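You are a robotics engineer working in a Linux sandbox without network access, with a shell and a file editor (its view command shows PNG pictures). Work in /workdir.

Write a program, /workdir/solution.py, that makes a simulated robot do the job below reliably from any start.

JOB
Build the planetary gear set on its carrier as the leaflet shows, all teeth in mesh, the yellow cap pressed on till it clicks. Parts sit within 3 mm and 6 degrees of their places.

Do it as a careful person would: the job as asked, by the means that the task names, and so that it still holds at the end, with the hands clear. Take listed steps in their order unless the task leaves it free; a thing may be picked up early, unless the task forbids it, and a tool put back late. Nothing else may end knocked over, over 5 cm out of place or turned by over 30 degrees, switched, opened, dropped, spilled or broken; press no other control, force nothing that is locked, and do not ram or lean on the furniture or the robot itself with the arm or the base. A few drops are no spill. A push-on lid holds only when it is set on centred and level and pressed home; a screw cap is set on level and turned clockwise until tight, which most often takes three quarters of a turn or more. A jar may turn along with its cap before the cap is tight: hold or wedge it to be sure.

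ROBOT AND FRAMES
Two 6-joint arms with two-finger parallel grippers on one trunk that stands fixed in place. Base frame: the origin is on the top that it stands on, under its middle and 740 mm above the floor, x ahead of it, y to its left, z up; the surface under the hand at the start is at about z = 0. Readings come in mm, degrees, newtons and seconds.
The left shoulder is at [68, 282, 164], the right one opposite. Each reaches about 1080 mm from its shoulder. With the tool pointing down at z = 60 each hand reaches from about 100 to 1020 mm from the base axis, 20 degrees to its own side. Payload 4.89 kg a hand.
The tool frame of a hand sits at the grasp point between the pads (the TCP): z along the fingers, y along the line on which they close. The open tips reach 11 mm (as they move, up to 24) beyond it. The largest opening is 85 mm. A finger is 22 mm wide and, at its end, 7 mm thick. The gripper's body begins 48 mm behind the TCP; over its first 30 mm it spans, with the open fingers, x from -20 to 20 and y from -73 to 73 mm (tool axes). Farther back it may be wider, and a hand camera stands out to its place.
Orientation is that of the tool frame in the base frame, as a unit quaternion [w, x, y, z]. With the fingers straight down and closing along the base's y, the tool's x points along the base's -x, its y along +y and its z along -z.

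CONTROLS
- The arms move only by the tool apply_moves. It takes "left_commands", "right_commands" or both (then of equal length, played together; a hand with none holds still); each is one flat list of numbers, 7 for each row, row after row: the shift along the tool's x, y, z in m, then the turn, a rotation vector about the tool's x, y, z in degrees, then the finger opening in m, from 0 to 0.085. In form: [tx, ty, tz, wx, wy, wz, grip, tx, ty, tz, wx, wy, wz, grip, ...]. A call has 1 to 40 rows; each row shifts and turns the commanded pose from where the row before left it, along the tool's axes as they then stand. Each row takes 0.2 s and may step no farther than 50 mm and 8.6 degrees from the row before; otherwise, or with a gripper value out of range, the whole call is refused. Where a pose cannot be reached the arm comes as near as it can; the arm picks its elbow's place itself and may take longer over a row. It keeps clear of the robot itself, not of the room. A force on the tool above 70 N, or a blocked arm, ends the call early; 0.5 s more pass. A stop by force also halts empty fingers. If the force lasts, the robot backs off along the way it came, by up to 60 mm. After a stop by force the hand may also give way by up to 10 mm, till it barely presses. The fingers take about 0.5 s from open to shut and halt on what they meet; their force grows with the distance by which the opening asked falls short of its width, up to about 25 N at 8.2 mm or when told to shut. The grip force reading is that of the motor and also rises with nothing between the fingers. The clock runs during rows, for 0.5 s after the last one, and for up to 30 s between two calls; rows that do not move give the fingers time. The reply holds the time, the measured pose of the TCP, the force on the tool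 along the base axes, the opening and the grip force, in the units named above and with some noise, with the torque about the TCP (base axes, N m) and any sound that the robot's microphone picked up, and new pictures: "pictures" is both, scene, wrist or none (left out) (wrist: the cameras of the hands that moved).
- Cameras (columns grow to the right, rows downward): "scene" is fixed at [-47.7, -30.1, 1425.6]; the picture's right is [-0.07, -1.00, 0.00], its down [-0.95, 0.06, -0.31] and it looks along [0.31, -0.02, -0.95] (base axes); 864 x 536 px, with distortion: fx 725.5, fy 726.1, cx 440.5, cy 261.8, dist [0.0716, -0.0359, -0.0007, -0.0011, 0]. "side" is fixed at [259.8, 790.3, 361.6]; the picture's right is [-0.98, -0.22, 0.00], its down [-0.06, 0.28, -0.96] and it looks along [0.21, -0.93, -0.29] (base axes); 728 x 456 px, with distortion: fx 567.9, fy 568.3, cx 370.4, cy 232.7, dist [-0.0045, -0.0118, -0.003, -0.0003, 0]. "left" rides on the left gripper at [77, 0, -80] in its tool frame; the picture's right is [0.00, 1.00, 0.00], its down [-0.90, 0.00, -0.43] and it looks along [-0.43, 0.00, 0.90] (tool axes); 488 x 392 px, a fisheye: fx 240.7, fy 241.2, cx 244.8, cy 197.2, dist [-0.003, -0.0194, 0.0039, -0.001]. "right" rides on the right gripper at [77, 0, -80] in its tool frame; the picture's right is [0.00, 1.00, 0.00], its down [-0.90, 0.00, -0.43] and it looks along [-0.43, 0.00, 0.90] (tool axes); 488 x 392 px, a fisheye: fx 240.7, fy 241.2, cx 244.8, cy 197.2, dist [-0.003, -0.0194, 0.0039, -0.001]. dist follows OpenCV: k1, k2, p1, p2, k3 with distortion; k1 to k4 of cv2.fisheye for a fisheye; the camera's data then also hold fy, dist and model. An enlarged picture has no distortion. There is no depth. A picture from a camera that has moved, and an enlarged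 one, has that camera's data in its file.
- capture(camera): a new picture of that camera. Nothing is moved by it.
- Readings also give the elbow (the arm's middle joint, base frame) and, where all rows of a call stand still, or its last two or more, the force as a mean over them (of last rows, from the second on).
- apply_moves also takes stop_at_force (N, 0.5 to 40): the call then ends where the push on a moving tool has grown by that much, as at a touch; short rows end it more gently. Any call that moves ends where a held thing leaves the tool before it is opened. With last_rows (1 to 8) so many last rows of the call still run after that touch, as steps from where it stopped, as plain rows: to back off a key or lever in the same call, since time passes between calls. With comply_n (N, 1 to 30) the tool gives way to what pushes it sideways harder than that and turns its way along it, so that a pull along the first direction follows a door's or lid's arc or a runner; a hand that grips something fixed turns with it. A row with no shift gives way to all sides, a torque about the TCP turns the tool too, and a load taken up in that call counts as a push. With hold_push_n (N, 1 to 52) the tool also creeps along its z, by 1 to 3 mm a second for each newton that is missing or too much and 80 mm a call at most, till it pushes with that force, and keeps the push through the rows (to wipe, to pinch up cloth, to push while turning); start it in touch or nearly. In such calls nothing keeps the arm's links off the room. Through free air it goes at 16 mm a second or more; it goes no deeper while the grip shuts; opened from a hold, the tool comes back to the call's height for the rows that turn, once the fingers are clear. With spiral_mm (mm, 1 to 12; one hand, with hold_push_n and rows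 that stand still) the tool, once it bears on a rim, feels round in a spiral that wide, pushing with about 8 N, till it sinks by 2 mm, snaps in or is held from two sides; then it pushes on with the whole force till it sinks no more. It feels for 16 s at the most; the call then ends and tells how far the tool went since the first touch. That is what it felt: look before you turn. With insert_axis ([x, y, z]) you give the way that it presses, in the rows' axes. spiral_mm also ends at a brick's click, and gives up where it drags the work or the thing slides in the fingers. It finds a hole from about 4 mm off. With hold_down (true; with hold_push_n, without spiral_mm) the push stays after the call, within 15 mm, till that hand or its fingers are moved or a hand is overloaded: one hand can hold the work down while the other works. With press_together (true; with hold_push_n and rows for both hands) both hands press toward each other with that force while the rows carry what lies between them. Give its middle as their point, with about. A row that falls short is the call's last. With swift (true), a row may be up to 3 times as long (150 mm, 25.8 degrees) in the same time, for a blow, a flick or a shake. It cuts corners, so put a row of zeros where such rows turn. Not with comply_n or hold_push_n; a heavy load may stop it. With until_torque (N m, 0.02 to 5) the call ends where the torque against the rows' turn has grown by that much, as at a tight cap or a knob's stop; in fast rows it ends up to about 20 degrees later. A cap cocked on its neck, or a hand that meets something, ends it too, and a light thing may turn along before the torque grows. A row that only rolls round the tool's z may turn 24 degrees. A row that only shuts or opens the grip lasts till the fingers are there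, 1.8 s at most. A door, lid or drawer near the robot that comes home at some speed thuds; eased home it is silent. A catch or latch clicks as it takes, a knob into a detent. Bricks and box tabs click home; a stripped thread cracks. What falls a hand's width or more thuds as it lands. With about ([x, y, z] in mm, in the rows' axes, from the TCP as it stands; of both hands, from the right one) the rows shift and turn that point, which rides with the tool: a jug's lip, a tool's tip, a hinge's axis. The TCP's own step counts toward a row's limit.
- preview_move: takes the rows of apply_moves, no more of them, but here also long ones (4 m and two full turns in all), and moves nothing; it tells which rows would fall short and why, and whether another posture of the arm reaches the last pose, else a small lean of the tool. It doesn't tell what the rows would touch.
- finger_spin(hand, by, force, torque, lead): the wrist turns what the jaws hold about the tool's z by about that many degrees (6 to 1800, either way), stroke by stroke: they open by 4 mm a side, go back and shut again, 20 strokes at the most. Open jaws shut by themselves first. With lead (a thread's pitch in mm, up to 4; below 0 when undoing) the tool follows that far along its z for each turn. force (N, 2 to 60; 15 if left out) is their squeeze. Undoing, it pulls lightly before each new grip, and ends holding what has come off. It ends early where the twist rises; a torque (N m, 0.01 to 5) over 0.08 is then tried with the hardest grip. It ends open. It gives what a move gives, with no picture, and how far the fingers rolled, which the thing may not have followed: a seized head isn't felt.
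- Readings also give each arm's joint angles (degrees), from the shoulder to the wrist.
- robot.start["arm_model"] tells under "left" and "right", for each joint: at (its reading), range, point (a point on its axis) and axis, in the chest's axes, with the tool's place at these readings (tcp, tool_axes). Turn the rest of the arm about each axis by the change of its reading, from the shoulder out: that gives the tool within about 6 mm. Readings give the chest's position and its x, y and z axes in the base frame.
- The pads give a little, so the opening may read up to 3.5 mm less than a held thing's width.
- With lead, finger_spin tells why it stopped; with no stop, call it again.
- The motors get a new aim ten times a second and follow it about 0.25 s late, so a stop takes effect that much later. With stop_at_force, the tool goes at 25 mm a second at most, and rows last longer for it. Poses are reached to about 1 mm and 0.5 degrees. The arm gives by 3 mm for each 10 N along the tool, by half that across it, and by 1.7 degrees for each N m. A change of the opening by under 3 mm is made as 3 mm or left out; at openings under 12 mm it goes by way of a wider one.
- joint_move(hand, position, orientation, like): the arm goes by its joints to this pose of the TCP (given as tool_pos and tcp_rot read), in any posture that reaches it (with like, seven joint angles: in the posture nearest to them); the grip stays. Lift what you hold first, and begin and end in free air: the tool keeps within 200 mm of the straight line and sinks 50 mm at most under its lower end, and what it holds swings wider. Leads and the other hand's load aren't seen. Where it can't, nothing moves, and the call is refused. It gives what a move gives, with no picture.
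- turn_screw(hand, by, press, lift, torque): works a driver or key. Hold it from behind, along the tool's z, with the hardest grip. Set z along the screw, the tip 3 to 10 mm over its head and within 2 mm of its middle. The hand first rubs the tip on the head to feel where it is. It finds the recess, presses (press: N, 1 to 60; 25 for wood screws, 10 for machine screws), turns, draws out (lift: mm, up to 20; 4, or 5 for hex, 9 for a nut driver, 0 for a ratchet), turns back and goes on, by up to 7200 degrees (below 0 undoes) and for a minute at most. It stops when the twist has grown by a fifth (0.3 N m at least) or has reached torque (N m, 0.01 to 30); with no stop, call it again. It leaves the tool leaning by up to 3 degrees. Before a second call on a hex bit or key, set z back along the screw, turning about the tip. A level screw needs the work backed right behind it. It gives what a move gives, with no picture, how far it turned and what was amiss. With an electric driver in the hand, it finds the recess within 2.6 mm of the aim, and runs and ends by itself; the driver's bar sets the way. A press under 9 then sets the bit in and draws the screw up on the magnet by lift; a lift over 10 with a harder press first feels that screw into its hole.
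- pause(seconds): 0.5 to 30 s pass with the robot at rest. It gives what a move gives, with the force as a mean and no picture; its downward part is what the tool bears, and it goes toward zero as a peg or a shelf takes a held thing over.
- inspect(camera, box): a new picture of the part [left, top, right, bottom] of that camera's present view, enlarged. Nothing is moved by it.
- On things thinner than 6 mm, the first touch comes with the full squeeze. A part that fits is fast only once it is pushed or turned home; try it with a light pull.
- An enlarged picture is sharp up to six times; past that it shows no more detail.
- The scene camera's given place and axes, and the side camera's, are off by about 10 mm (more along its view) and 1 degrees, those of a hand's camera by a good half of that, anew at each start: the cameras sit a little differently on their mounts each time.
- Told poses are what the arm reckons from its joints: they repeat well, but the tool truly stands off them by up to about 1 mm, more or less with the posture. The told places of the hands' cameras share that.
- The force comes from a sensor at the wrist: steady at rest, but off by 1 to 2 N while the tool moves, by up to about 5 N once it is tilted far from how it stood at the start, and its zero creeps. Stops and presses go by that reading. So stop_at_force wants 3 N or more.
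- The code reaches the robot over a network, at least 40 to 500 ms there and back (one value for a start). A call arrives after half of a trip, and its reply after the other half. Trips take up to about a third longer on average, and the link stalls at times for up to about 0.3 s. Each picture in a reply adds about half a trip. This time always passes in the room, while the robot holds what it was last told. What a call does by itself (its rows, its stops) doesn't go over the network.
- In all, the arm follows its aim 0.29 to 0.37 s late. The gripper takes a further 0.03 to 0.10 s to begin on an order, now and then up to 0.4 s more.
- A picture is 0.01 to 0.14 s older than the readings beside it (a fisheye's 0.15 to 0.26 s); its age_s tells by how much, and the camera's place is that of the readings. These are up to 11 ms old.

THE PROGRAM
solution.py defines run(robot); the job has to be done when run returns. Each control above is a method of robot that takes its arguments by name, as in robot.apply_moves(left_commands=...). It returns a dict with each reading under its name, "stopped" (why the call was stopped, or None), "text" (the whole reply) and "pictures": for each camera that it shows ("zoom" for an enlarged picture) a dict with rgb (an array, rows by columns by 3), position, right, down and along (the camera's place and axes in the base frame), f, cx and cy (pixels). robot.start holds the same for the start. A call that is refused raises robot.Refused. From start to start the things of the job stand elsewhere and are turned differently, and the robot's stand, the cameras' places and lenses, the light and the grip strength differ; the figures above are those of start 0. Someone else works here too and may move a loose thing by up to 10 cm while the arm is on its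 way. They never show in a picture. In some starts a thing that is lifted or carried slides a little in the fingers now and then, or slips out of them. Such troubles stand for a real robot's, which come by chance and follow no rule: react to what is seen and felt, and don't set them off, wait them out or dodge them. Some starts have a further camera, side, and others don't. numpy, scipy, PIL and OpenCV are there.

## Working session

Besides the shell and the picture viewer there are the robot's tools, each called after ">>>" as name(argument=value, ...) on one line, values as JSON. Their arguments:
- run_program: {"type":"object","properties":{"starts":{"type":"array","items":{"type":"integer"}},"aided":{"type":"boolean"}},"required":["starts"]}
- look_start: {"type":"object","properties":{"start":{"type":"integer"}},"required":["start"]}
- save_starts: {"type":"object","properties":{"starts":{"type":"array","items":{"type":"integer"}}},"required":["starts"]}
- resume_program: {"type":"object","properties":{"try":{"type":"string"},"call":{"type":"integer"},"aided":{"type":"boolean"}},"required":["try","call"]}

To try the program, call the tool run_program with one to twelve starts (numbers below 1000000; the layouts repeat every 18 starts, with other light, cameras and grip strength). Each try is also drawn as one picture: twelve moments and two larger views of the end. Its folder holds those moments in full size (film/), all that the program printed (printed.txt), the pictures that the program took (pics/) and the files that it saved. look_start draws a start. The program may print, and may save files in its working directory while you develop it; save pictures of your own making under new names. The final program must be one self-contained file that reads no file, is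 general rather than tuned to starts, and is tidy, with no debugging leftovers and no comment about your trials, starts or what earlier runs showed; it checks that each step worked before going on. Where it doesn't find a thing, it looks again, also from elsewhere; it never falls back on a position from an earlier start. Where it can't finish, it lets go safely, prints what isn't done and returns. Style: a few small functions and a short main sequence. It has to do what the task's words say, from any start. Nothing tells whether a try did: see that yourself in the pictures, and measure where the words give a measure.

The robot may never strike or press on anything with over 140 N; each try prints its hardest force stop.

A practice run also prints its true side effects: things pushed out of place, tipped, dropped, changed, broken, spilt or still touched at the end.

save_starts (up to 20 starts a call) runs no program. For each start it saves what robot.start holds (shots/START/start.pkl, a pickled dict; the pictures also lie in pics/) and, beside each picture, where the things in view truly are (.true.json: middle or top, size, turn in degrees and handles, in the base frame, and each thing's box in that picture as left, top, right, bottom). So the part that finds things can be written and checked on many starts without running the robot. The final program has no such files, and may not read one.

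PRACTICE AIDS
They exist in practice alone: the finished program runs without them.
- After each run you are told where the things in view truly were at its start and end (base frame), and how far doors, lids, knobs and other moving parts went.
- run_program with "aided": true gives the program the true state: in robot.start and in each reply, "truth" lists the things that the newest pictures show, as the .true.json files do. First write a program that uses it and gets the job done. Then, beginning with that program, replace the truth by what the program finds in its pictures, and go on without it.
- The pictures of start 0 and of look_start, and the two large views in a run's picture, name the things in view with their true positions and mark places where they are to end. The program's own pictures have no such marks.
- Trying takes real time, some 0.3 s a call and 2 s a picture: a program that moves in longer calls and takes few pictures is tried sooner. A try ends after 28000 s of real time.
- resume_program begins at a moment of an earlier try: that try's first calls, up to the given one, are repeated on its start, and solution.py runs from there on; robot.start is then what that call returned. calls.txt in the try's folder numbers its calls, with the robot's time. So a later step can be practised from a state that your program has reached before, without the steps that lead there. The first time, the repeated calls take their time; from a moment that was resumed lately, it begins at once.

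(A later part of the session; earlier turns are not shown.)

```bash
cd /workdir; cat src/a_geometry* src/b_shapes*
```

```text
"""Builds the planetary gear set of the leaflet on its carrier.

Every part is found by fitting a model of its edges to the pictures, is measured again in the
fingers, lowered into its place by feel and then checked. Lengths are in mm, angles in degrees,
and a pose is a 4 x 4 matrix in the base frame.
"""
import heapq
import itertools
import re
from functools import cached_property

import cv2
import numpy as np
from numpy.linalg import inv, norm
from scipy.optimize import least_squares
from scipy.spatial.distance import cdist
from scipy.spatial.transform import Rotation

X, Y, Z = np.eye(3)


# ---------------------------------------------------------------- poses

def shift(x=0.0, y=0.0, z=0.0):
    pose = np.eye(4)
    pose[:3, 3] = x, y, z
    return pose


def turn(axis, degrees=1.0):
    pose = np.eye(4)
    pose[:3, :3] = Rotation.from_rotvec(np.multiply(axis, degrees), degrees=True).as_matrix()
    return pose


def carry(pose, points):
    return points @ pose[:3, :3].T + pose[:3, 3]


def spin_of(pose):
    return Rotation.from_matrix(pose[:3, :3]).as_rotvec(degrees=True)


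def tilt_of(pose):
    return np.degrees(np.arccos(np.clip(pose[2, 2], -1, 1)))


def bearing_of(vector):
    return np.degrees(np.arctan2(vector[1], vector[0]))


def wrap(angle, period=360.0):
    return (angle + period / 2) % period - period / 2


def nudge(pose, step):
    """The pose, shifted by step[:3] and turned about its own origin by step[3:] (outer axes)."""
    return shift(*pose[:3, 3] + step[:3]) @ turn(step[3:]) @ shift(*-pose[:3, 3]) @ pose


def upright(pose):
    """The pose with its tilt taken out."""
    axis = np.cross(pose[:3, 2], Z)
    return nudge(pose, np.r_[0, 0, 0, axis / (norm(axis) + 1e-12) * tilt_of(pose)])


# ---------------------------------------------------------------- models of the things

SIGHT_STEPS = np.geomspace(0.7, 90, 22)
# Colours: the range of the hue, and the least saturation.
ORANGE, YELLOW, RED = (15, 58, 0.4), (37, 68, 0.45), (-22, 16, 0.27)
BLUE, PALE_BLUE, GAUDY = (200, 238, 0.34), (200, 238, 0.2), (0, 360, 0.62)


def circle(r, z, x=0.0, y=0.0):
    """Edge points of a circle, as rows of place and direction."""
    a = np.linspace(0, 2 * np.pi, int(np.clip(3 * r, 20, 96)), endpoint=False)
    return np.c_[x + r * np.cos(a), y + r * np.sin(a), z + 0 * a, -np.sin(a), np.cos(a), 0 * a]


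def line(*corners, step=2.5):
    """Edge points along straight lines from corner to corner."""
    rows = []
    for a, b in zip(np.array(corners[:-1], float), np.array(corners[1:], float)):
        count = max(1, round(norm(b - a) / step))
        points = a + np.outer(np.arange(count) + 0.5, (b - a) / count)
        rows.append(np.hstack([points, 0 * points + (b - a) / norm(b - a)]))
    return np.vstack(rows)


def around(count, *edges):
    """The edges, repeated evenly round the z axis."""
    rows = np.vstack(edges)
    turns = [turn(Z, 360 * k / count) for k in range(count)]
    return np.vstack([np.c_[carry(t, rows[:, :3]), carry(t, rows[:, 3:])] for t in turns])


def toothing(count, root, tip, low, high):
    """What shows of a gear's teeth: their ends from below, their tips from the side, their ridges from above."""
    ends = [((root, 1.8, low), (tip, 0.7, low)), ((tip, 0.6, low + 1), (tip, 0.6, high - 1)), ((root, 0.6, high), (tip, 0.25, high))]
    return [around(count, *[line(*np.array(pair) * (1, s, 1), step=step) for s in (-1, 1)])
            for pair, step in zip(ends, (1.3, 3, 1.3))]


def grid(corner, one, other, step):
    """Points all over the parallelogram that two sides span from a corner."""
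    a, b = (np.linspace(0, 1, int(norm(side) / step) + 2) for side in (one, other))
    return (corner + a[:, None, None] * one + b[:, None] * other).reshape(-1, 3)


class Shape:
    """A thing in its own frame, with z along its axis and the origin in its foot.

    drums: (bore radius, outer radius, from z, to z) of the round bodies that it consists of
    edges: what a camera sees of it, besides the drums' outlines and its teeth
    body: further points of its surface
    hue, paint: the range of its colour, and points at which that shows
    grips: (width, z to which the fingers may reach, z of the free end) of the stretches by which it may be taken
    wall: how far from the axis these lie
    side: the tilt of the axis when it lies on its side
    period: the turn about its axis after which it looks the same, None for a round thing
    """

    def __init__(self, name, drums, edges, teeth=(), body=(), hue=None, paint=None, grips=(), wall=0, side=None, period=None):
        self.name, self.drums, self.edges, self.teeth = name, drums, np.vstack(edges), teeth
        self.hue, self.paint, self.grips, self.wall, self.side, self.period = hue, paint, grips, wall, side, period
        walls = [circle(r, z) for _, r, low, high in drums for z in np.linspace(low, high, int((high - low) / 4) + 2)]
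        self.skin = np.vstack([rows[:, :3] for rows in (self.edges, *teeth, *walls, *body)])
        self.height = self.edges[:, 2].max()
        self.middle = Z * self.height / 2
        self.size = norm((self.skin if drums else self.edges[:, :3]) - self.middle, axis=1).max()

    def teeth_from(self, eye):
        return self.teeth[np.digitize((eye[2] - self.teeth[1][:, 2].mean()) / (norm(eye[:2]) + 1e-9), (-0.75, 0.75))]

    def seen_from(self, eye, teeth):
        """The edge points that an eye at this place in the thing's frame can see."""
        rows = [self.edges] + ([self.teeth_from(eye)] if teeth and self.teeth else [])
        for _, r, low, high in self.drums:
            if norm(eye[:2]) > max(2 * r, abs(eye[2]) / 4) and high - low > 4:
                for side in (-1, 1):
                    a = np.arctan2(eye[1], eye[0]) + side * np.arccos(r / norm(eye[:2]))
                    rows.append(line(*[(r * np.cos(a), r * np.sin(a), z) for z in (low, high)]))
        rows = np.vstack(rows)
        return rows[~self.hides(rows[:, :3], eye)]

    def contains(self, x, y, z):
        r, inside = np.sqrt(x * x + y * y), np.zeros(z.shape, bool)
        for bore, outer, low, high in self.drums:
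            inside |= (r > 1.02 * bore) & (r < outer - 0.15) & (z > low + 0.1) & (z < high - 0.1)
        return inside

    def hides(self, points, eye):
        """Which of the points lie behind the thing's body."""
        rays = (eye - points) / norm(eye - points, axis=1, keepdims=True)
        return self.contains(*points.T[:, None] + rays.T[:, None] * SIGHT_STEPS[:, None]).any(axis=0)


PITCH = 40
WALL = grid((195, -900, 0), 1800 * Y, 700 * Z, 30)  # behind the foot of the leaflet
PIN_HOLES = [(62, y) for y in (-81, -27, 27, 81)]
SOCKETS = np.vstack([circle(r, 12, x, y) for _, y in PIN_HOLES for x, r in ((62, 2), (0, 3), (0, 9))])[:, :3]
SLOPE = np.array([0.53, 0, 0.85])
HALF_ARM = [(17.5, 15, 6), (44, 12.6, 6), (49.5, 10, 6), (52, 4.5, 6)]

CARRIER = Shape('carrier', [(7.25, 57.1, 30, 34), (0, 68, 6, 30)],
                [circle(7.25, 34), circle(57.1, 34), circle(67.2, 30),
                 around(4, circle(6.15, 34, PITCH), circle(4.7, 6.7, 63, 63), line((70, -66, 6), (70, 66, 6), step=8))],
                body=[grid((-70, -70, 6), 140 * X, 140 * Y, 6), *[circle(r, 34) for r in range(12, 57, 6)]],
                hue=PALE_BLUE, paint=around(4, line((54, 66, 6), (66, 54, 6))), period=90)
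BOARD = Shape('board', [],
              [line((102, 113, 12), (-102, 113, 12), (-102, -113, 12), (102, -113, 12), (102, 113, 12), step=5),
               circle(7, 12, -68, 69), *[circle(12.3, 12, 0, y) for _, y in PIN_HOLES], *[circle(5.7, 12, *xy) for xy in PIN_HOLES]],
              body=[grid((-102, -113, 12), 204 * X, 226 * Y, 4), *[circle(4, 21, 0, y) for _, y in PIN_HOLES]])
LEAFLET = Shape('leaflet', [], [line(210 * Y + 60 * SLOPE, 210 * Y, -210 * Y, -210 * Y + 60 * SLOPE, step=3)],
                body=[grid(-220 * Y, 440 * Y, 305 * SLOPE, 9), *[grid(220 * s * Y, 305 * SLOPE, 30 * X, 12) for s in (-1, 1)],
                      *[grid(220 * s * Y, 190 * X, 5 * Z, 12) for s in (-1, 1)]])
PIN = Shape('pin', [(0, 5, 1.3, 44.7)], [circle(3.7, 46), circle(5, 44.7), circle(3.7, 0), circle(5, 1.3)],
            grips=[(10, 21.5, 45)], side=90)
BUSH = Shape('bush', [(5.3, 11, 0, 3), (5.3, 7.6, 3, 23.6)],
             [circle(5.3, 24.5), circle(6.7, 24.5), circle(7.6, 23.6), circle(11, 3), circle(11, 0), circle(5.6, 0)],
             hue=ORANGE, paint=np.vstack([circle(9.3, 1.5), circle(6.5, 22)]),
             grips=[(15.2, 3.5, 23.6), (22, 18.5, 0)], side=99)
RING = Shape('ring gear', [(63.1, 68.2, 0, 17)], [circle(68.2, 17), circle(63.1, 17), circle(68.2, 0)],
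             teeth=toothing(48, 62.6, 58.4, 0, 17), grips=[(10.5, -0.2, 17)], wall=63, period=7.5)
PLANET = Shape('planet gear', [(7.85, 16.8, 0, 14), (7.85, 13, 14, 21)],
               [circle(9, 22), circle(7.85, 21), circle(12.5, 22), circle(13, 14), circle(16.8, 14),
                circle(16.8, 0), circle(9, 0)], teeth=toothing(16, 17.3, 21.9, 0, 14),
               grips=[(26, 14, 21.5), (43, -4, 13), (43, 18, 0)], side=90, period=22.5)
SUN = Shape('sun gear', [(0, 6, 1, 10), (0, 11.4, 10, 13), (0, 16.8, 13, 27), (0, 11, 27, 34), (0, 8.3, 34, 57), (0, 7, 57, 71)],
            [circle(7, 71), circle(11, 34), circle(11, 27), circle(16.8, 27), circle(16.8, 13), circle(11.4, 10), circle(5.2, 0)],
            teeth=toothing(16, 17.3, 21.9, 13, 27),
            grips=[(16.6, 37.3, 57)], side=109, period=22.5)
PLATE = Shape('carrier plate', [],
              [circle(9.9, 6), around(4, circle(6.4, 6, PITCH), line(*HALF_ARM, *[(x, -y, z) for x, y, z in HALF_ARM[::-1]]))],
              body=[around(4, line((0, 0, 0), (50, 0, 0)))], hue=BLUE, paint=around(4, line((13, 0, 6), (31, 0, 6))),
              grips=[(59.5, -0.5, 6)], period=90)
BEARING = Shape('bearing', [(8.5, 17.5, 0.6, 9.4)],
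                [circle(9.1, 10), circle(16.8, 10), circle(10.9, 9.8), circle(15.1, 9.8), circle(17.5, 0.6)],
                hue=RED, paint=circle(13, 9.8), grips=[(35, -0.5, 10)])
CAP = Shape('cap', [(7.3, 10.1, 0, 16.1), (0, 7.6, 7, 16.1)],
            [circle(9, 17), circle(10.1, 16.1), circle(10.1, 14), circle(10.1, 0.2), circle(7.3, 0)],
            hue=YELLOW, paint=circle(2.5, 15), grips=[(20.2, 1.3, 16), (20.2, 16, 0)], side=90)

# The leaflet's steps: the part, its place on the carrier, and how high over that it first meets the others.
ON_PINS = [(PITCH, 0), (0, PITCH), (-PITCH, 0), (0, -PITCH)]
STEPS = [*[(PIN, shift(x, y, 23), 11) for x, y in ON_PINS], *[(BUSH, shift(x, y, 34), 35) for x, y in ON_PINS],
         (RING, shift(z=30), 8), *[(PLANET, shift(x, y, 37), 32) for x, y in ON_PINS], (SUN, shift(z=24), 14),
         (PLATE, shift(z=59), 37), (BEARING, shift(z=65), 31), (CAP, shift(z=82.5), 14)]


class Thing:
    """A thing of the job, where it was first and last seen, and the score that it takes to recognise it there."""

    def __init__(self, shape, pose, least=None):
        self.shape, self.pose, self.least = shape, pose, least or (0.47 if shape in (PIN, RING) else 0.62)
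        self.origin = pose

    @property
    def middle(self):
        return carry(self.pose, self.shape.middle)

    @property
    def skin(self):
        return carry(self.pose, self.shape.skin)

    def hides(self, points, eye):
        return self.shape.hides(carry(inv(self.pose), points), carry(inv(self.pose), eye))
```

```bash
cd /workdir; cat src/c_vision.py
```

```text
# ---------------------------------------------------------------- pictures

NARROW, WIDE = (1.5, 1, 0.6, 0.4, 0.4), (3, 2, 1.5, 1, 0.6, 0.4, 0.4)


class View:
    """A picture without distortion, the pose of the camera that took it, and what may screen things in it."""

    def __init__(self, rgb, pose, f, centre, screens=()):
        self.rgb, self.pose, self.f, self.centre, self.screens = rgb, pose, f, np.array(centre, float), screens
        self.source = self.changed = self.fresh = None

    @property
    def eye(self):
        return self.pose[:3, 3]

    @cached_property
    def tone(self):
        return blur(15.8 * np.sqrt(self.rgb + 4.0), 0.8)

    @cached_property
    def flow(self):
        """The direction of the edges as a doubled angle: of length 1 on an edge, 0 off it. Colour counts more than shade."""
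        vivid = self.tone + 4 * blur(self.tone - self.tone.mean(axis=2, keepdims=True), 1)
        dx, dy = (cv2.Scharr(vivid, -1, k, 1 - k, scale=1 / 32) for k in (1, 0))
        tensor = blur(np.dstack([(dx * dx - dy * dy).sum(2), (2 * dx * dy).sum(2), (dx * dx + dy * dy).sum(2)]), 0.7)
        return tensor[..., :2] / (tensor[..., 2:] + 22)

    def project(self, points):
        local = (points - self.eye) @ self.pose[:3, :3]
        return self.centre + self.f * local[..., :2] / np.maximum(local[..., 2:], 1)

    def scale(self, point):
        """Pixels per mm at a point."""
        return self.f / ((point - self.eye) @ self.pose[:3, 2])

    def ground(self, pixels, z):
        rays = np.insert((pixels - self.centre) / self.f, 2, 1, axis=-1) @ self.pose[:3, :3].T
        return self.eye + rays * (z - self.eye[2]) / np.minimum(rays[..., 2:], -0.05)

    def shows(self, pixels):
        return ((pixels > 2) & (pixels < np.array(self.rgb.shape[1::-1]) - 3)).all(axis=-1)

    def overhead(self, place, reach, scale):
        """The square round a place as a camera looking straight down from the same spot would show it."""
        size = int(2 * reach * scale)
        flat = View(None, shift(*self.eye) @ turn(X, 180), scale * (self.eye[2] - place[2]), (0, 0))
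        flat.centre = size / 2 - flat.project(place)
        pixels = self.project(flat.ground(np.mgrid[:size, :size].T, place[2])).astype(np.float32)
        excess = self.f / norm(place - self.eye) / scale
        rgb = cv2.GaussianBlur(self.rgb, (0, 0), 0.4 * excess) if excess > 1.3 else self.rgb
        flat.rgb = cv2.remap(rgb, pixels, None, cv2.INTER_LINEAR, borderMode=cv2.BORDER_REPLICATE)
        outside = ~self.shows(pixels)
        flat.flow[outside], flat.rgb[outside] = 0, 0
        return flat

    def plan(self, scale):
        """The whole picture as from straight above."""
        corners = self.ground(np.array([(0, 0), (0, 1), (1, 0), (1, 1)]) * self.rgb.shape[1::-1], 0)
        return self.overhead((corners.min(axis=0) + corners.max(axis=0)) / 2, min(np.ptp(corners, axis=0).max() / 2, 330), scale)

    def apart(self, points):
        """Which pixels are well apart from these points."""
        mask, pixels = np.zeros(self.rgb.shape[:2], np.uint8), self.project(points)
        mask[tuple(pixels[self.shows(pixels)].astype(int).T[::-1])] = 1
        return cv2.dilate(mask, cv2.getStructuringElement(cv2.MORPH_ELLIPSE, (15, 15))) == 0

    def bare(self, things):
        """Which pixels show the bench or a flat top, and nothing else of these things."""
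        marks = [carry(t.pose, t.shape.edges[:, :3]) if t.shape in (BOARD, CARRIER) else t.skin for t in things]
        return self.apart(np.vstack(marks)) & self.rgb.any(axis=2)

    def compare(self, before, place, sockets):
        """Notes where the picture differs from an earlier one of the place, and how much with new edges there is round each pixel."""
        pixels = before.project(self.ground(np.indices(self.rgb.shape[1::-1]).T, place[2])).astype(np.float32)
        old = cv2.remap(before.tone, pixels, None, cv2.INTER_LINEAR, borderMode=cv2.BORDER_REPLICATE)
        tone = self.tone * np.median(old / self.tone, axis=(0, 1))
        self.changed = (np.maximum(tone - cv2.dilate(old, None), cv2.erode(old, None) - tone).max(axis=2) > 9) & before.shows(pixels)
        edged = blur(norm(self.flow, axis=2), 2 * self.scale(place)) > 0.2
        self.fresh = blur(self.changed & edged & self.apart(sockets), 4 * self.scale(place))

    def sample(self, image, points):
        """The values of an image at the points, NaN for those that are out of the picture or screened."""
        pixels, values = self.project(points), np.full(len(points), np.nan)
        seen = self.shows(pixels)
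        for screen in self.screens:
            seen[seen] = ~screen.hides(points[seen], self.eye)
        values[seen] = image[tuple(pixels[seen].astype(int).T[::-1])]
        return values

    def outline(self, shape, pose, teeth=False):
        """The visible edge points of a thing at a pose: in its own frame, as pixels, their normals, and what each counts."""
        rows = whole = shape.seen_from(carry(inv(pose), self.eye), teeth)
        for screen in self.screens:
            hidden = screen.hides(carry(pose, rows[:, :3]), self.eye)
            rows = rows[~hidden] if (~hidden).sum() > 20 else rows
        return (rows[:, :3], *self.trace(rows, pose), 1 / max(len(rows), len(whole) / 3))

    def trace(self, rows, pose):
        pixels = self.project(carry(pose, rows[:, :3]))
        along = self.project(carry(pose, rows[:, :3] + 0.1 * rows[:, 3:])) - pixels
        return pixels, along[:, ::-1] * (-1, 1) / (norm(along, axis=1, keepdims=True) + 1e-9)

    def agreement(self, pixels, normals):
        """For each edge point, how well the picture's edges there run the same way, from -1 to 1."""
        flow = cv2.remap(self.flow, pixels[None].astype(np.float32), None, cv2.INTER_LINEAR)[0]
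        return (flow * doubled(normals)).sum(axis=1)

    def nearest_edges(self, pixels, normals, reach):
        """The picture's edge across from each point, within reach pixels, and whether there is one."""
        steps = np.arange(-reach - 1, reach + 1.1, 0.5)
        probes = (pixels[:, None] + steps[:, None] * normals[:, None]).astype(np.float32)
        tones = cv2.remap(self.tone, probes, None, cv2.INTER_CUBIC, borderMode=cv2.BORDER_REPLICATE)
        slope = norm(tones[:, 2:] - tones[:, :-2], axis=2)
        before, here, after, steps = slope[:, :-2], slope[:, 1:-1], slope[:, 2:], steps[2:-2]
        peak = (((here >= after) & (here > before)) * np.minimum(here, 20) * np.exp(-1.4 * (steps / reach) ** 2)).argmax(1)
        before, here, after = (v[np.arange(len(peak)), peak] for v in (before, here, after))
        offset = steps[peak] + np.clip(0.25 * (before - after) / np.minimum(before - 2 * here + after, -1e-6), -0.5, 0.5)
        edges = pixels + offset[:, None] * normals
        return edges, self.shows(pixels) & (here >= np.maximum(before, after)) & (self.agreement(edges, normals) > 0.2)


def camera_pose(picture):
    pose = shift(*picture['position'])
    pose[:3, :3] = Rotation.from_matrix(np.transpose([picture[k] for k in ('right', 'down', 'along')])).as_matrix()
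    return pose


def enlarge(robot, camera, box, mount):
    picture = robot.inspect(camera=camera, box=[int(v) for v in box])['pictures']['zoom']
    return View(picture['rgb'], camera_pose(picture) @ mount, picture['f'], (picture['cx'], picture['cy']))


def blur(image, width):
    return cv2.GaussianBlur(image.astype(np.float32), (0, 0), width)


def peaks(cue, spacing, least):
    """The pixels at which a map has its local maxima."""
    return np.argwhere((cue == cv2.dilate(cue, np.ones((int(spacing), int(spacing))))) & (cue > least))[:, ::-1]


def tinted(rgb, hue):
    h, s, v = cv2.split(cv2.cvtColor(rgb.astype(np.float32), cv2.COLOR_RGB2HSV))
    return (((h - hue[0]) % 360 < hue[1] - hue[0]) & (s > hue[2]) & (v > 40)).astype(np.float32)


def doubled(normals):
    return np.c_[normals[:, 0] ** 2 - normals[:, 1] ** 2, 2 * normals[:, 0] * normals[:, 1]]


def prevailing(normals):
    """Which edge points run in the prevailing direction rather than across it."""
    return doubled(normals) @ doubled(normals).mean(axis=0) > 0


def balanced(along, across, share):
    """A score from what the edges of both directions add to it; both have to be there, so that a scratch won't do."""
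    return (along + across + np.minimum(along / (share + 1e-3), across / (1 - share + 1e-3))).astype(np.float32) / 2


def slide(flats, shape, pose, reach):
    """Slides the thing's outline over overhead pictures by up to reach; gives the best score and its pose."""
    scale = flats[0].scale(carry(pose, shape.middle))
    margin, scores = int(reach * scale), []
    for flat in flats:
        _, pixels, normals, weight = flat.outline(shape, pose, teeth=scale > 1)
        cells, along = np.round(pixels).astype(int), prevailing(normals)
        corner, size = cells.min(axis=0), np.ptp(cells, axis=0) + 1
        templates = np.zeros((2, size[1], size[0], 2), np.float32)
        np.add.at(templates, (1 - along, *(cells - corner).T[::-1]), weight * doubled(normals))
        window = cv2.warpAffine(flat.flow, np.c_[np.eye(2), margin - corner], tuple(size + 2 * margin), flags=cv2.INTER_NEAREST)
        scores.append(balanced(*[cv2.matchTemplate(window, t, cv2.TM_CCORR) for t in templates], along.mean()))
    _, score, _, peak = cv2.minMaxLoc(np.mean(scores, axis=0))
    return score, shift(*(np.array(peak) - margin) * (1, -1) / scale) @ pose


def phase(views, shape, pose):
    """The pose of a gear, turned about its axis till its teeth lie on those in the pictures."""
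    poses = [pose @ turn(Z, shape.period * k / 30) for k in range(-15, 15)]
    pairs = [(view, shape.teeth_from(carry(inv(pose), view.eye))) for view in views]
    return max(poses, key=lambda p: sum(view.agreement(*view.trace(teeth, p)).sum() for view, teeth in pairs))


def fit(views, shape, pose, freedom, reaches):
    """Draws the thing's edges onto those in the pictures; gives a score from 0 to 1 and the pose.

    freedom is how far the pose may be off: three shifts, then three turns, along the outer axes.
    """
    total, probe = np.zeros(6), 0.01
    for count, reach in enumerate(reaches):
        teeth = bool(shape.teeth) and count > 1
        if teeth and count == 2:
            pose = phase(views, shape, pose)
        slopes, errors = [np.diag(1 / np.array(freedom, float))], [-total / freedom]
        for view in views:
            points, pixels, normals, _ = view.outline(shape, pose, teeth)
            scale = view.f / norm(pose[:3, 3] - view.eye)
            span = max(reach * scale, 1.2)
            edges, found = view.nearest_edges(pixels, normals, span)
            error = ((edges - pixels) * normals).sum(axis=1)
            weight = found / np.sqrt(1 + (3 * error / span) ** 2) / (0.5 * scale)
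            moved = [view.project(carry(nudge(pose, probe * step), points)) - pixels for step in np.eye(6)]
            slopes.append((np.array(moved) * normals).sum(axis=2).T / probe * weight[:, None])
            errors.append(error * weight)
        step = np.linalg.lstsq(np.vstack(slopes), np.concatenate(errors), rcond=None)[0]
        pose, total = nudge(pose, step), total + step
    return np.mean([support(view, shape, pose) for view in views]), pose


def support(view, shape, pose):
    """How well a picture bears out a pose, from 0 to 1."""
    _, pixels, normals, weight = view.outline(shape, pose, teeth=True)
    agreement, along = weight * view.agreement(pixels, normals), prevailing(normals)
    return balanced(agreement[along].sum(), agreement[~along].sum(), along.mean())


def standing(shape, place):
    """The poses in which a thing could stand upright at a place."""
    if shape in (BOARD, LEAFLET):
        yaws = np.arange(-20, 21, 1.25)
    else:
        yaws = np.arange(0, shape.period, min(shape.period / 3, 4)) if shape.period else [0]
    return [shift(*place) @ turn(Z, yaw) for yaw in yaws]


def tint(view, shape, pose):
    """How much of the thing's colour there is where it would show, from 0 to 1."""
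    if not shape.hue:
        return 1.0
    pixels = view.project(carry(pose, shape.paint[:, :3])).astype(np.float32)
    return min(1.0, 2 * tinted(cv2.remap(view.rgb, pixels[None], None, cv2.INTER_LINEAR), shape.hue).mean())


def spots(flat, shape):
    """The pixels of an overhead picture round which its colour or its edges hint at this kind of thing."""
    if shape.size > 60:
        return np.array(list(itertools.product((0.3, 0.7), repeat=2))) * len(flat.rgb)
    width = 0.45 * min(shape.size, 50 if shape.hue else 22) * flat.f / flat.eye[2]
    if shape.hue:
        return peaks(blur(tinted(flat.rgb, shape.hue), width), 2 * width, 0.04)
    return peaks(blur(norm(flat.flow, axis=2), width) - 0.8 * norm(blur(flat.flow, width), axis=2), 2 * width, 0.04)


def patches(view, hue, things):
    """(score, place) of whatever stands out from the bench, by this colour or else by its edges, and is none of the things."""
    flat = view.plan(1)
    bare = flat.bare(things)
    if hue:
        odd, busy = bare * tinted(flat.rgb, hue), 0.7
    else:
        odd = bare * np.clip(norm(flat.tone - cv2.medianBlur(flat.tone.astype(np.uint8), 81), axis=2) / 20 - 0.4, 0, 1)
        flow = flat.flow * bare[..., None]
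        busy = np.maximum(blur(norm(flow, axis=2), 8) - 0.6 * norm(blur(flow, 8), axis=2), 0)
    cue = np.sqrt(blur(odd, 8) * busy) * (1 - 2.5 * blur(odd, 60))
    return [(cue[y, x], flat.ground(np.array([x, y]), 12)) for x, y in peaks(cue, 35, 0.12)]


def freshness(views, points):
    """How new each point looks in the one of the compared pictures that shows it least so; 0 if none shows it."""
    return np.nan_to_num(np.fmin.reduce([view.sample(view.fresh, points) for view in views]))


def bins(view, things):
    """The places on the bench that are taken by something large and brightly coloured, other than the things."""
    flat = view.plan(1)
    taken = blur(flat.bare(things) * tinted(flat.rgb, GAUDY), 20) > 0.3
    return flat.ground(10 * np.argwhere(taken[::10, ::10])[:, ::-1], 0)


def best(results):
    return max(results, key=lambda result: result[0])


def guess(flat, shape, poses, reach):
    """The best of some poses, each slid over an overhead picture: its score and where it came to lie."""
    _, pose = best(slide([flat], shape, pose, reach) for pose in poses)
    score, pose = slide([flat], shape, pose, 5 + reach / 10)
    return score * tint(flat, shape, pose), pose


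def sightings(view, shape, levels=None):
    """(score, shape, pose) of all that resembles an upright thing in a picture; levels(place) tells what it could stand on."""
    scale = np.clip(50 / shape.size, 0.35, 1.4)
    flat = view.plan(scale)
    for pixel in spots(flat, shape):
        for level in [0] if shape.size > 60 else [0, 10] if shape is PLATE else levels(flat.ground(pixel, shape.height / 2))[-3:]:
            poses = standing(shape, flat.ground(pixel, level + shape.height / 2) - shape.middle)
            score, pose = guess(flat, shape, poses, len(flat.rgb) / scale / 4 if shape.size > 60 else 20)
            yield score, shape, pose


def refind(views, shape, pose, reach, freedom):
    """Score and pose of a thing that lies as thought, but up to reach aside and at any turn about its axis."""
    flat = views[0].overhead(carry(pose, shape.middle), shape.size + reach + 10, np.clip(70 / shape.size, 1.1, 2))
    yaws = np.arange(-0.5, 0.5, min(1 / 3, 3 / shape.period)) * shape.period if shape.period else [0]
    _, pose = guess(flat, shape, [pose @ turn(Z, yaw) for yaw in yaws], reach)
    score, pose = fit(views, shape, pose, freedom, WIDE if shape.size > 60 else NARROW)
    return score * max(tint(view, shape, pose) for view in views), pose


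def any_way(views, shape, place, levels, possible):
    """(score, pose) of the likeliest possible ways in which a thing lies or leans near a place, from two pictures."""
    def narrow(poses, scale, reach, count):
        flats = [view.overhead(place, shape.size + 50, np.clip(scale / shape.size, 0.5, 1.8)) for view in views]
        found = sorted((slide(flats, shape, pose, reach) for pose in poses), key=lambda f: -f[0] * tint(flats[0], shape, f[1]))
        return itertools.islice(filter(possible, (pose for _, pose in found)), count)

    poses = []
    for tilt in np.arange(0, 181 if shape in (BUSH, PLANET, SUN, CAP) else 91 if shape in (PIN, BEARING) else 37, 12):
        for yaw in np.linspace(0, 360, int(30 * np.sin(np.radians(tilt))) + 1, endpoint=False):
            for roll in range(0, 90, 8) if shape is PLATE else (0,):
                pose = turn(Z, yaw) @ turn(Y, tilt) @ turn(Z, roll) @ shift(*-shape.middle)
                poses += [shift(*place[:2], level - carry(pose, shape.skin)[:, 2].min()) @ pose for level in levels]
    swings = [shift(*shape.middle) @ turn((x, y, 0)) @ shift(*-shape.middle) for x in (-4, 0, 4) for y in (-4, 0, 4)]
    poses = [shift(z=z) @ pose @ swing for pose in narrow(poses, 28, 14 + shape.size / 2, 20) for swing in swings for z in (-3, 0, 4)]
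    found = [fit(views, shape, pose, (5, 5, 5, 10, 10, 10), WIDE) for pose in narrow(poses, 60, 6, 12)]
    return [(score * max(tint(view, shape, pose) for view in views), pose) for score, pose in found if possible(pose)]
```

```bash
cd /workdir; cat src/d_arm.py src/e_plan.py
```

```text
# ---------------------------------------------------------------- the arms

DOWN = turn(Y, 180)
GAP = 4.0


class Trouble(Exception):
    """A step did not come out as it should."""


def tip_length(opening):
    """How far the fingertips reach beyond the tool's origin."""
    return np.interp(opening, [20, 25, 35, 45, 55, 70, 85], [24, 23.6, 22.7, 21.4, 19.8, 15.9, 10.7])


class Gripper:
    """The hand at a pose as a set of boxes, with the fingers anywhere between two openings."""

    def __init__(self, pose, shut, opened=0.0, load=None):
        tip, inner, outer = tip_length(shut), shut / 2, max(shut, opened) / 2
        finger = [(11, outer + 8, tip - 8, tip), (11, outer + 14, tip - 37, tip - 8),
                  (18, outer + 32, tip - 55, tip - 37), (20, 73, -85, tip - 55)]
        boxes = [((-x, s * inner, back), (x, s * y, front)) for x, y, back, front in finger for s in (-1, 1)]
        boxes += [((-20, -45, -85), (20, 45, -48)), ((-60, -45, -150), (45, 45, -78)),
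                  ((45, -22, -125), (102, 22, -70)), ((-60, -60, -300), (60, 60, -150))]
        if load is not None:
            boxes.append((load.min(axis=0), load.max(axis=0)))
        boxes = np.array(boxes, float)
        self.pose, self.centres, self.halves = pose, boxes.mean(axis=1), abs(boxes[:, 1] - boxes[:, 0]) / 2

    def lowest(self, first=0):
        return (carry(self.pose, self.centres)[:, 2] - self.halves @ abs(self.pose[2, :3]))[first:].min()

    def room(self, points, ahead=0.8, most=20.0):
        """The gap across the tool to the nearest of the points that lie level with a box or just ahead of it."""
        local = carry(inv(self.pose), points)
        local = local[(abs(local[:, :2]) < 160).all(axis=1) & (local[:, 2] < (self.centres + self.halves)[:, 2].max() + ahead)]
        gaps = abs(local[:, None] - self.centres) - self.halves
        return norm(np.maximum(gaps[gaps[..., 2] < ahead][:, :2], 0), axis=1).min(initial=most)

    def hides(self, points, eye):
        """Which of the points lie behind a finger, or next to its outline, as seen from the eye."""
        start, rays = carry(inv(self.pose), eye), (points - eye) @ self.pose[:3, :3] + 1e-9
        ends = [(self.centres[:6] + s * (self.halves[:6] + 0.6) - start) / rays[:, None] for s in (-1, 1)]
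        enter, leave = np.minimum(*ends).max(axis=2), np.maximum(*ends).min(axis=2)
        return ((enter < leave) & (enter < 1.03)).any(axis=1)


class Arm:
    """One arm with its gripper and its camera."""

    def __init__(self, robot, side):
        self.robot, self.side = robot, side
        self.clicked = False
        self.note(robot.start)
        self.aim, self.grip = self.pose, 85.0
        self.base = np.array(robot.start['arm_model'][side]['point'][0][:2]) + robot.start['chest position'][:2]
        self.lens = robot.start['pictures'][side]
        self.camera, self.mount = inv(self.pose) @ camera_pose(self.lens), np.eye(4)
        self.rest = shift(self.base[0] + 400, self.base[1], 340) @ DOWN

    def note(self, reply):
        self.reply, self.opening = reply, reply[self.side + '_opening']
        self.force = np.array(reply[self.side + '_wrist_force'], float)  #dev
        self.clicked |= bool(re.search('heard.*(click|snap)', reply['text']))
        self.pose = shift(*reply[self.side + '_tool_pos'])
        self.pose[:3, :3] = Rotation.from_quat(np.roll(reply[self.side + '_tcp_rot'], -1)).as_matrix()

    def rows(self, poses):
        steps = [inv(a) @ b for a, b in zip([self.aim, *poses], poses)]
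        return {self.side + '_commands': [float(v) for s in steps for v in (*s[:3, 3] / 1000, *spin_of(s), self.grip / 1000)]}

    def reaches(self, *poses):
        text = self.robot.preview_move(**self.rows(poses))['text']
        log('   preview', text) if 'short' in text else None  #dev
        return 'short' not in text

    def move(self, *goals, step=40.0, still=1, **options):
        """Goes straight from goal to goal; tells whether it got there without being stopped."""
        poses = [self.aim]
        for goal in goals:
            start, way, spin = poses[-1], goal[:3, 3] - poses[-1][:3, 3], spin_of(goal @ inv(poses[-1]))
            count = int(max(norm(way) / step, norm(spin) / 8)) + 1
            poses += [nudge(start, np.r_[way, spin] * (k + 1) / count) for k in range(count)]
        poses = poses[1:] + poses[-1:] * still
        for k in range(0, len(poses), 40):
            begin, batch = self.aim, poses[k:k + 40]
            self.note(self.robot.apply_moves(**self.rows(batch), **options))
            self.aim = batch[-1]
            miss = np.r_[self.pose[:3, 3] - self.aim[:3, 3], spin_of(self.pose @ inv(self.aim))]
            log('   %s t%.0f' % (self.side[0], self.reply['time_s']), self.pose[:3, 3], 'miss', miss, 'F', self.force, 'M', self.reply[self.side + '_moment'], 'open', self.opening, self.reply[self.side + '_gripper_force'], self.reply['stopped'] or '', odd(self.reply))  #dev
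            if self.reply['stopped'] or norm(miss) > 4:
                self.aim = self.pose
                return False
        return True

    def settle(self):
        """In free air, lets the reckoned aim follow where the hand really is."""
        self.aim = nudge(self.aim, 0.5 * np.r_[self.pose[:3, 3] - self.aim[:3, 3], spin_of(self.pose @ inv(self.aim))])

        self.grip = float(np.clip(opening, 0, 85))
        self.move(still=4)

    def look(self, place, radius, screens=()):
        """An enlarged picture of what lies within a radius of a place."""
        x, y, z = carry(inv(self.pose @ self.camera @ self.mount), place)
        height, width = self.lens['rgb'].shape[:2]
        half = min(self.lens['f'] * np.arctan(radius / norm([x, y, z])), 150)
        middle = self.lens['f'] * np.arctan2(np.hypot(x, y), z) * np.array([x, y]) / (np.hypot(x, y) + 1e-9)
        middle = np.clip(middle + (self.lens['cx'], self.lens['cy']), half, (width - 1 - half, height - 1 - half))
        view = enlarge(self.robot, self.side, (*middle - half, *middle + half), self.mount)
        view.screens, view.source = [Gripper(self.pose, self.opening), *screens], (self, self.pose, place, radius)
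        return view

    def heading(self, pose):
        """How far the hand is turned about the vertical from facing away from the arm's base."""
        return wrap(bearing_of(upright(pose @ DOWN)[:3, 0]) - bearing_of(pose[:2, 3] - self.base))

    def facing(self, place, heading):
        """The pose at a place with the fingers straight down and this heading."""
        return shift(*place) @ turn(Z, heading + bearing_of(place[:2] - self.base)) @ DOWN

    def viewpoint(self, pose, place, distance, aside=0.0):
        """The tool pose, turned like this one, at which the camera has a place this far ahead along the tool."""
        pose = shift(*place - pose[:3, 3]) @ pose
        return pose @ shift(*aside * X - self.camera[:3, 3] - distance * Z)

    def can_take(self, pose):
        """Whether the wrist keeps well within its range, and far enough from the base, at this pose."""
        return 225 < norm(carry(pose, -242 * Z)[:2] - self.base) < 800 and abs(self.heading(pose)) < 135

    def wrist_room(self, pose, obstacles):
        """The gap between the three wrist joints and the bench or the obstacles, with the tool at a pose."""
        last, side = carry(pose, -242 * Z), np.sign(self.base[1])
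        pan = bearing_of(last[:2] - self.base) + side * np.degrees(np.arcsin(min(1, 134 / norm(last[:2] - self.base))))
        across = turn(Z, pan)[:3, 1]
        middle = last + 100 * np.cross(across, pose[:3, 2]) / norm(np.cross(across, pose[:3, 2]))
        joints = np.array([last, middle, middle + 127 * side * across])
        return min(joints[:, 2].min() - 15, cdist(joints, obstacles).min()) - 65

    def route(self, goal, height):
        """Poses that lead from the aim up to a height, across round the arm's base, and to just over the goal."""
        ends = [shift(z=max(0, height - pose[2, 3])) @ pose for pose in (self.aim, goal)]
        headings = [self.heading(pose) for pose in ends]
        leans = [spin_of(inv(self.facing(pose[:3, 3], h)) @ pose) for pose, h in zip(ends, headings)]
        nearest = min(260, *[norm(pose[:2, 3] - self.base) for pose in ends])
        way = ends[1][:3, 3] - ends[0][:3, 3]
        count = int(max(norm(way) / 36, (abs(headings[1] - headings[0]) + norm(leans[1] - leans[0])) / 7)) + 2
        poses = []
        for t in np.linspace(0, 1, count):
            place = ends[0][:3, 3] + t * way
            place[:2] = self.base + (place[:2] - self.base) * max(1, nearest / norm(place[:2] - self.base))
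            poses.append(self.facing(place, np.interp(t, (0, 1), headings)) @ turn(leans[0] + t * (leans[1] - leans[0])))
        return poses

    def clear_route(self, goal, obstacles, load):
        """The lowest route to the goal that clears the obstacles, or None."""
        for height in max(self.aim[2, 3], goal[2, 3]) + np.arange(0, 400, 20):
            poses = self.route(goal, min(height, 420))
            hands = [Gripper(pose, min(self.grip, self.opening), max(self.grip, self.opening), load) for pose in poses]
            if all(hand.lowest() > 15 and hand.room(obstacles, ahead=10) > 6 and self.wrist_room(hand.pose, obstacles) > 0 for hand in hands):
                return poses

    def travel(self, goal, obstacles, load=None, step=40.0):
        """Goes to the goal, if need be by way of the arm's place of rest; tells whether it got there."""
        poses = self.clear_route(goal, obstacles, load)
        if poses is None and self.move(*self.route(self.rest, self.rest[2, 3]), step=step):
            poses = self.clear_route(goal, obstacles, load)
        arrived = poses is not None and self.move(*poses, goal, step=step, still=2)
        self.settle()
        return arrived


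# ---------------------------------------------------------------- choosing how to hold a part

def cheapest(options, surcharge):
    """Goes through (cost, option) pairs by rising total cost; the surcharge is only reckoned when it matters."""
    heap = [(cost, k, False, option) for k, (cost, option) in enumerate(options)]
    heapq.heapify(heap)
    while heap:
        cost, k, final, option = heapq.heappop(heap)
        if final:
            yield cost, option
        elif np.isfinite(extra := surcharge(option)):
            heapq.heappush(heap, (cost + extra, k, True, option))


def crowding(arm, tool, width, obstacles, floor=0.0):
    """A cost that grows as the open fingers get near to something, and is infinite where they or the wrist would touch it."""
    hand = Gripper(tool, width, width + 2 * GAP)
    if hand.lowest() < floor + 0.9 or Gripper(tool, width).lowest(first=4) < floor + 6:
        return np.inf
    room = hand.room(obstacles, most=10)
    if room < 1 or any(arm.wrist_room(tool @ shift(z=-back), obstacles) < 10 for back in (0, 70)):
        return np.inf
    return 6 * (1 - room / 10) ** 2


def pad_settings(shape, grip, lean):
    """(cost, tool pose in the part's frame) of the ways to put the pads on a stretch of a part with this lean of the tool."""
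    (width, deep, end), sine = grip, np.sin(np.radians(lean))
    frame = shift(0, shape.wall, end) @ turn(X, 180 * (deep > end))
    beyond = max(0, abs(lean) - 60) / 7
    for across in (0, -4, 4, -7, 7) if lean else (0,):
        for depth in np.arange(abs(end - deep) - 1.7 - 11 * abs(sine) - across * sine, 3.9, -2.5):
            overlap = min(depth, (11 - across * np.sign(lean)) / (abs(sine) + 1e-6))
            yield (4 * shape.grips.index(grip) + abs(lean) / 16 + abs(across) / 7 + 12 / overlap,
                   frame @ shift(z=-depth) @ DOWN @ turn(Y, lean) @ shift(-across, 0, beyond - tip_length(width)))


def releases(arm, hold, width, targets, obstacles):
    """(cost, tool pose) of the ways to set a part, held at a pose in the tool, to one of its targets; the best first."""
    local = carry(inv(targets[0]), obstacles)
    obstacles = obstacles[(norm(local[:, :2], axis=1) > width / 2 + 1) & (norm(local, axis=1) < 500)]
    tools = [tool for tool in targets @ inv(hold) if tilt_of(tool) > 120 and arm.can_take(tool)]
    options = [((arm.heading(tool) / 90) ** 2 + (180 - tilt_of(tool)) / 16, tool) for tool in tools]
    return cheapest(options, lambda tool: crowding(arm, tool, width, obstacles))


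def grasps(arms, part, targets, obstacles):
    """(arm, width, tool pose) of the ways to take a part so that it can go to one of its targets; the best first."""
    shape, floor = part.shape, part.skin[:, 2].min()
    sides = {PLATE: np.arange(45, 360, 90), RING: np.arange(0, 360, 15)}.get(shape)
    leans = range(-88, 89, 8) if sides is None else (0,)
    settings = {(grip, lean): found for grip in shape.grips for lean in leans if (found := list(pad_settings(shape, grip, lean)))}
    options = []
    for pose in [part.pose] + [part.pose @ shift(z=shape.height) @ turn(X, 180)] * (shape is PIN):
        for side in np.arange(0, 360, 10) + bearing_of(pose[2, :2]) if sides is None else sides:
            turned = pose @ turn(Z, side)
            for (grip, lean), found in settings.items():
                rough = turned @ found[0][1]
                for arm in [arm for arm in arms if tilt_of(rough) > 120 and arm.can_take(rough)]:
                    cost = (180 - tilt_of(rough)) / 16 + (arm.heading(rough) / 90) ** 2 + norm(pose[:2, 3] - arm.base) / 100
                    options += [(cost + extra, (arm, grip[0], turned @ tool, pose, (arm, grip, lean, k)))
                                for k, (extra, tool) in enumerate(found)]
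    near, at_target = obstacles[norm(obstacles[:, :2] - part.pose[:2, 3], axis=1) < 500], {}

    def surcharge(option):
        arm, width, tool, pose, setting = option
        cost = crowding(arm, tool, width, near, floor) if at_target.get(setting) != np.inf else np.inf
        if np.isfinite(cost) and setting not in at_target:
            at_target[setting] = next(releases(arm, inv(tool) @ pose, width, targets, obstacles), (np.inf,))[0]
        return cost + at_target.get(setting, 0)

    return (option[:4] for _, option in cheapest(options, surcharge))
```

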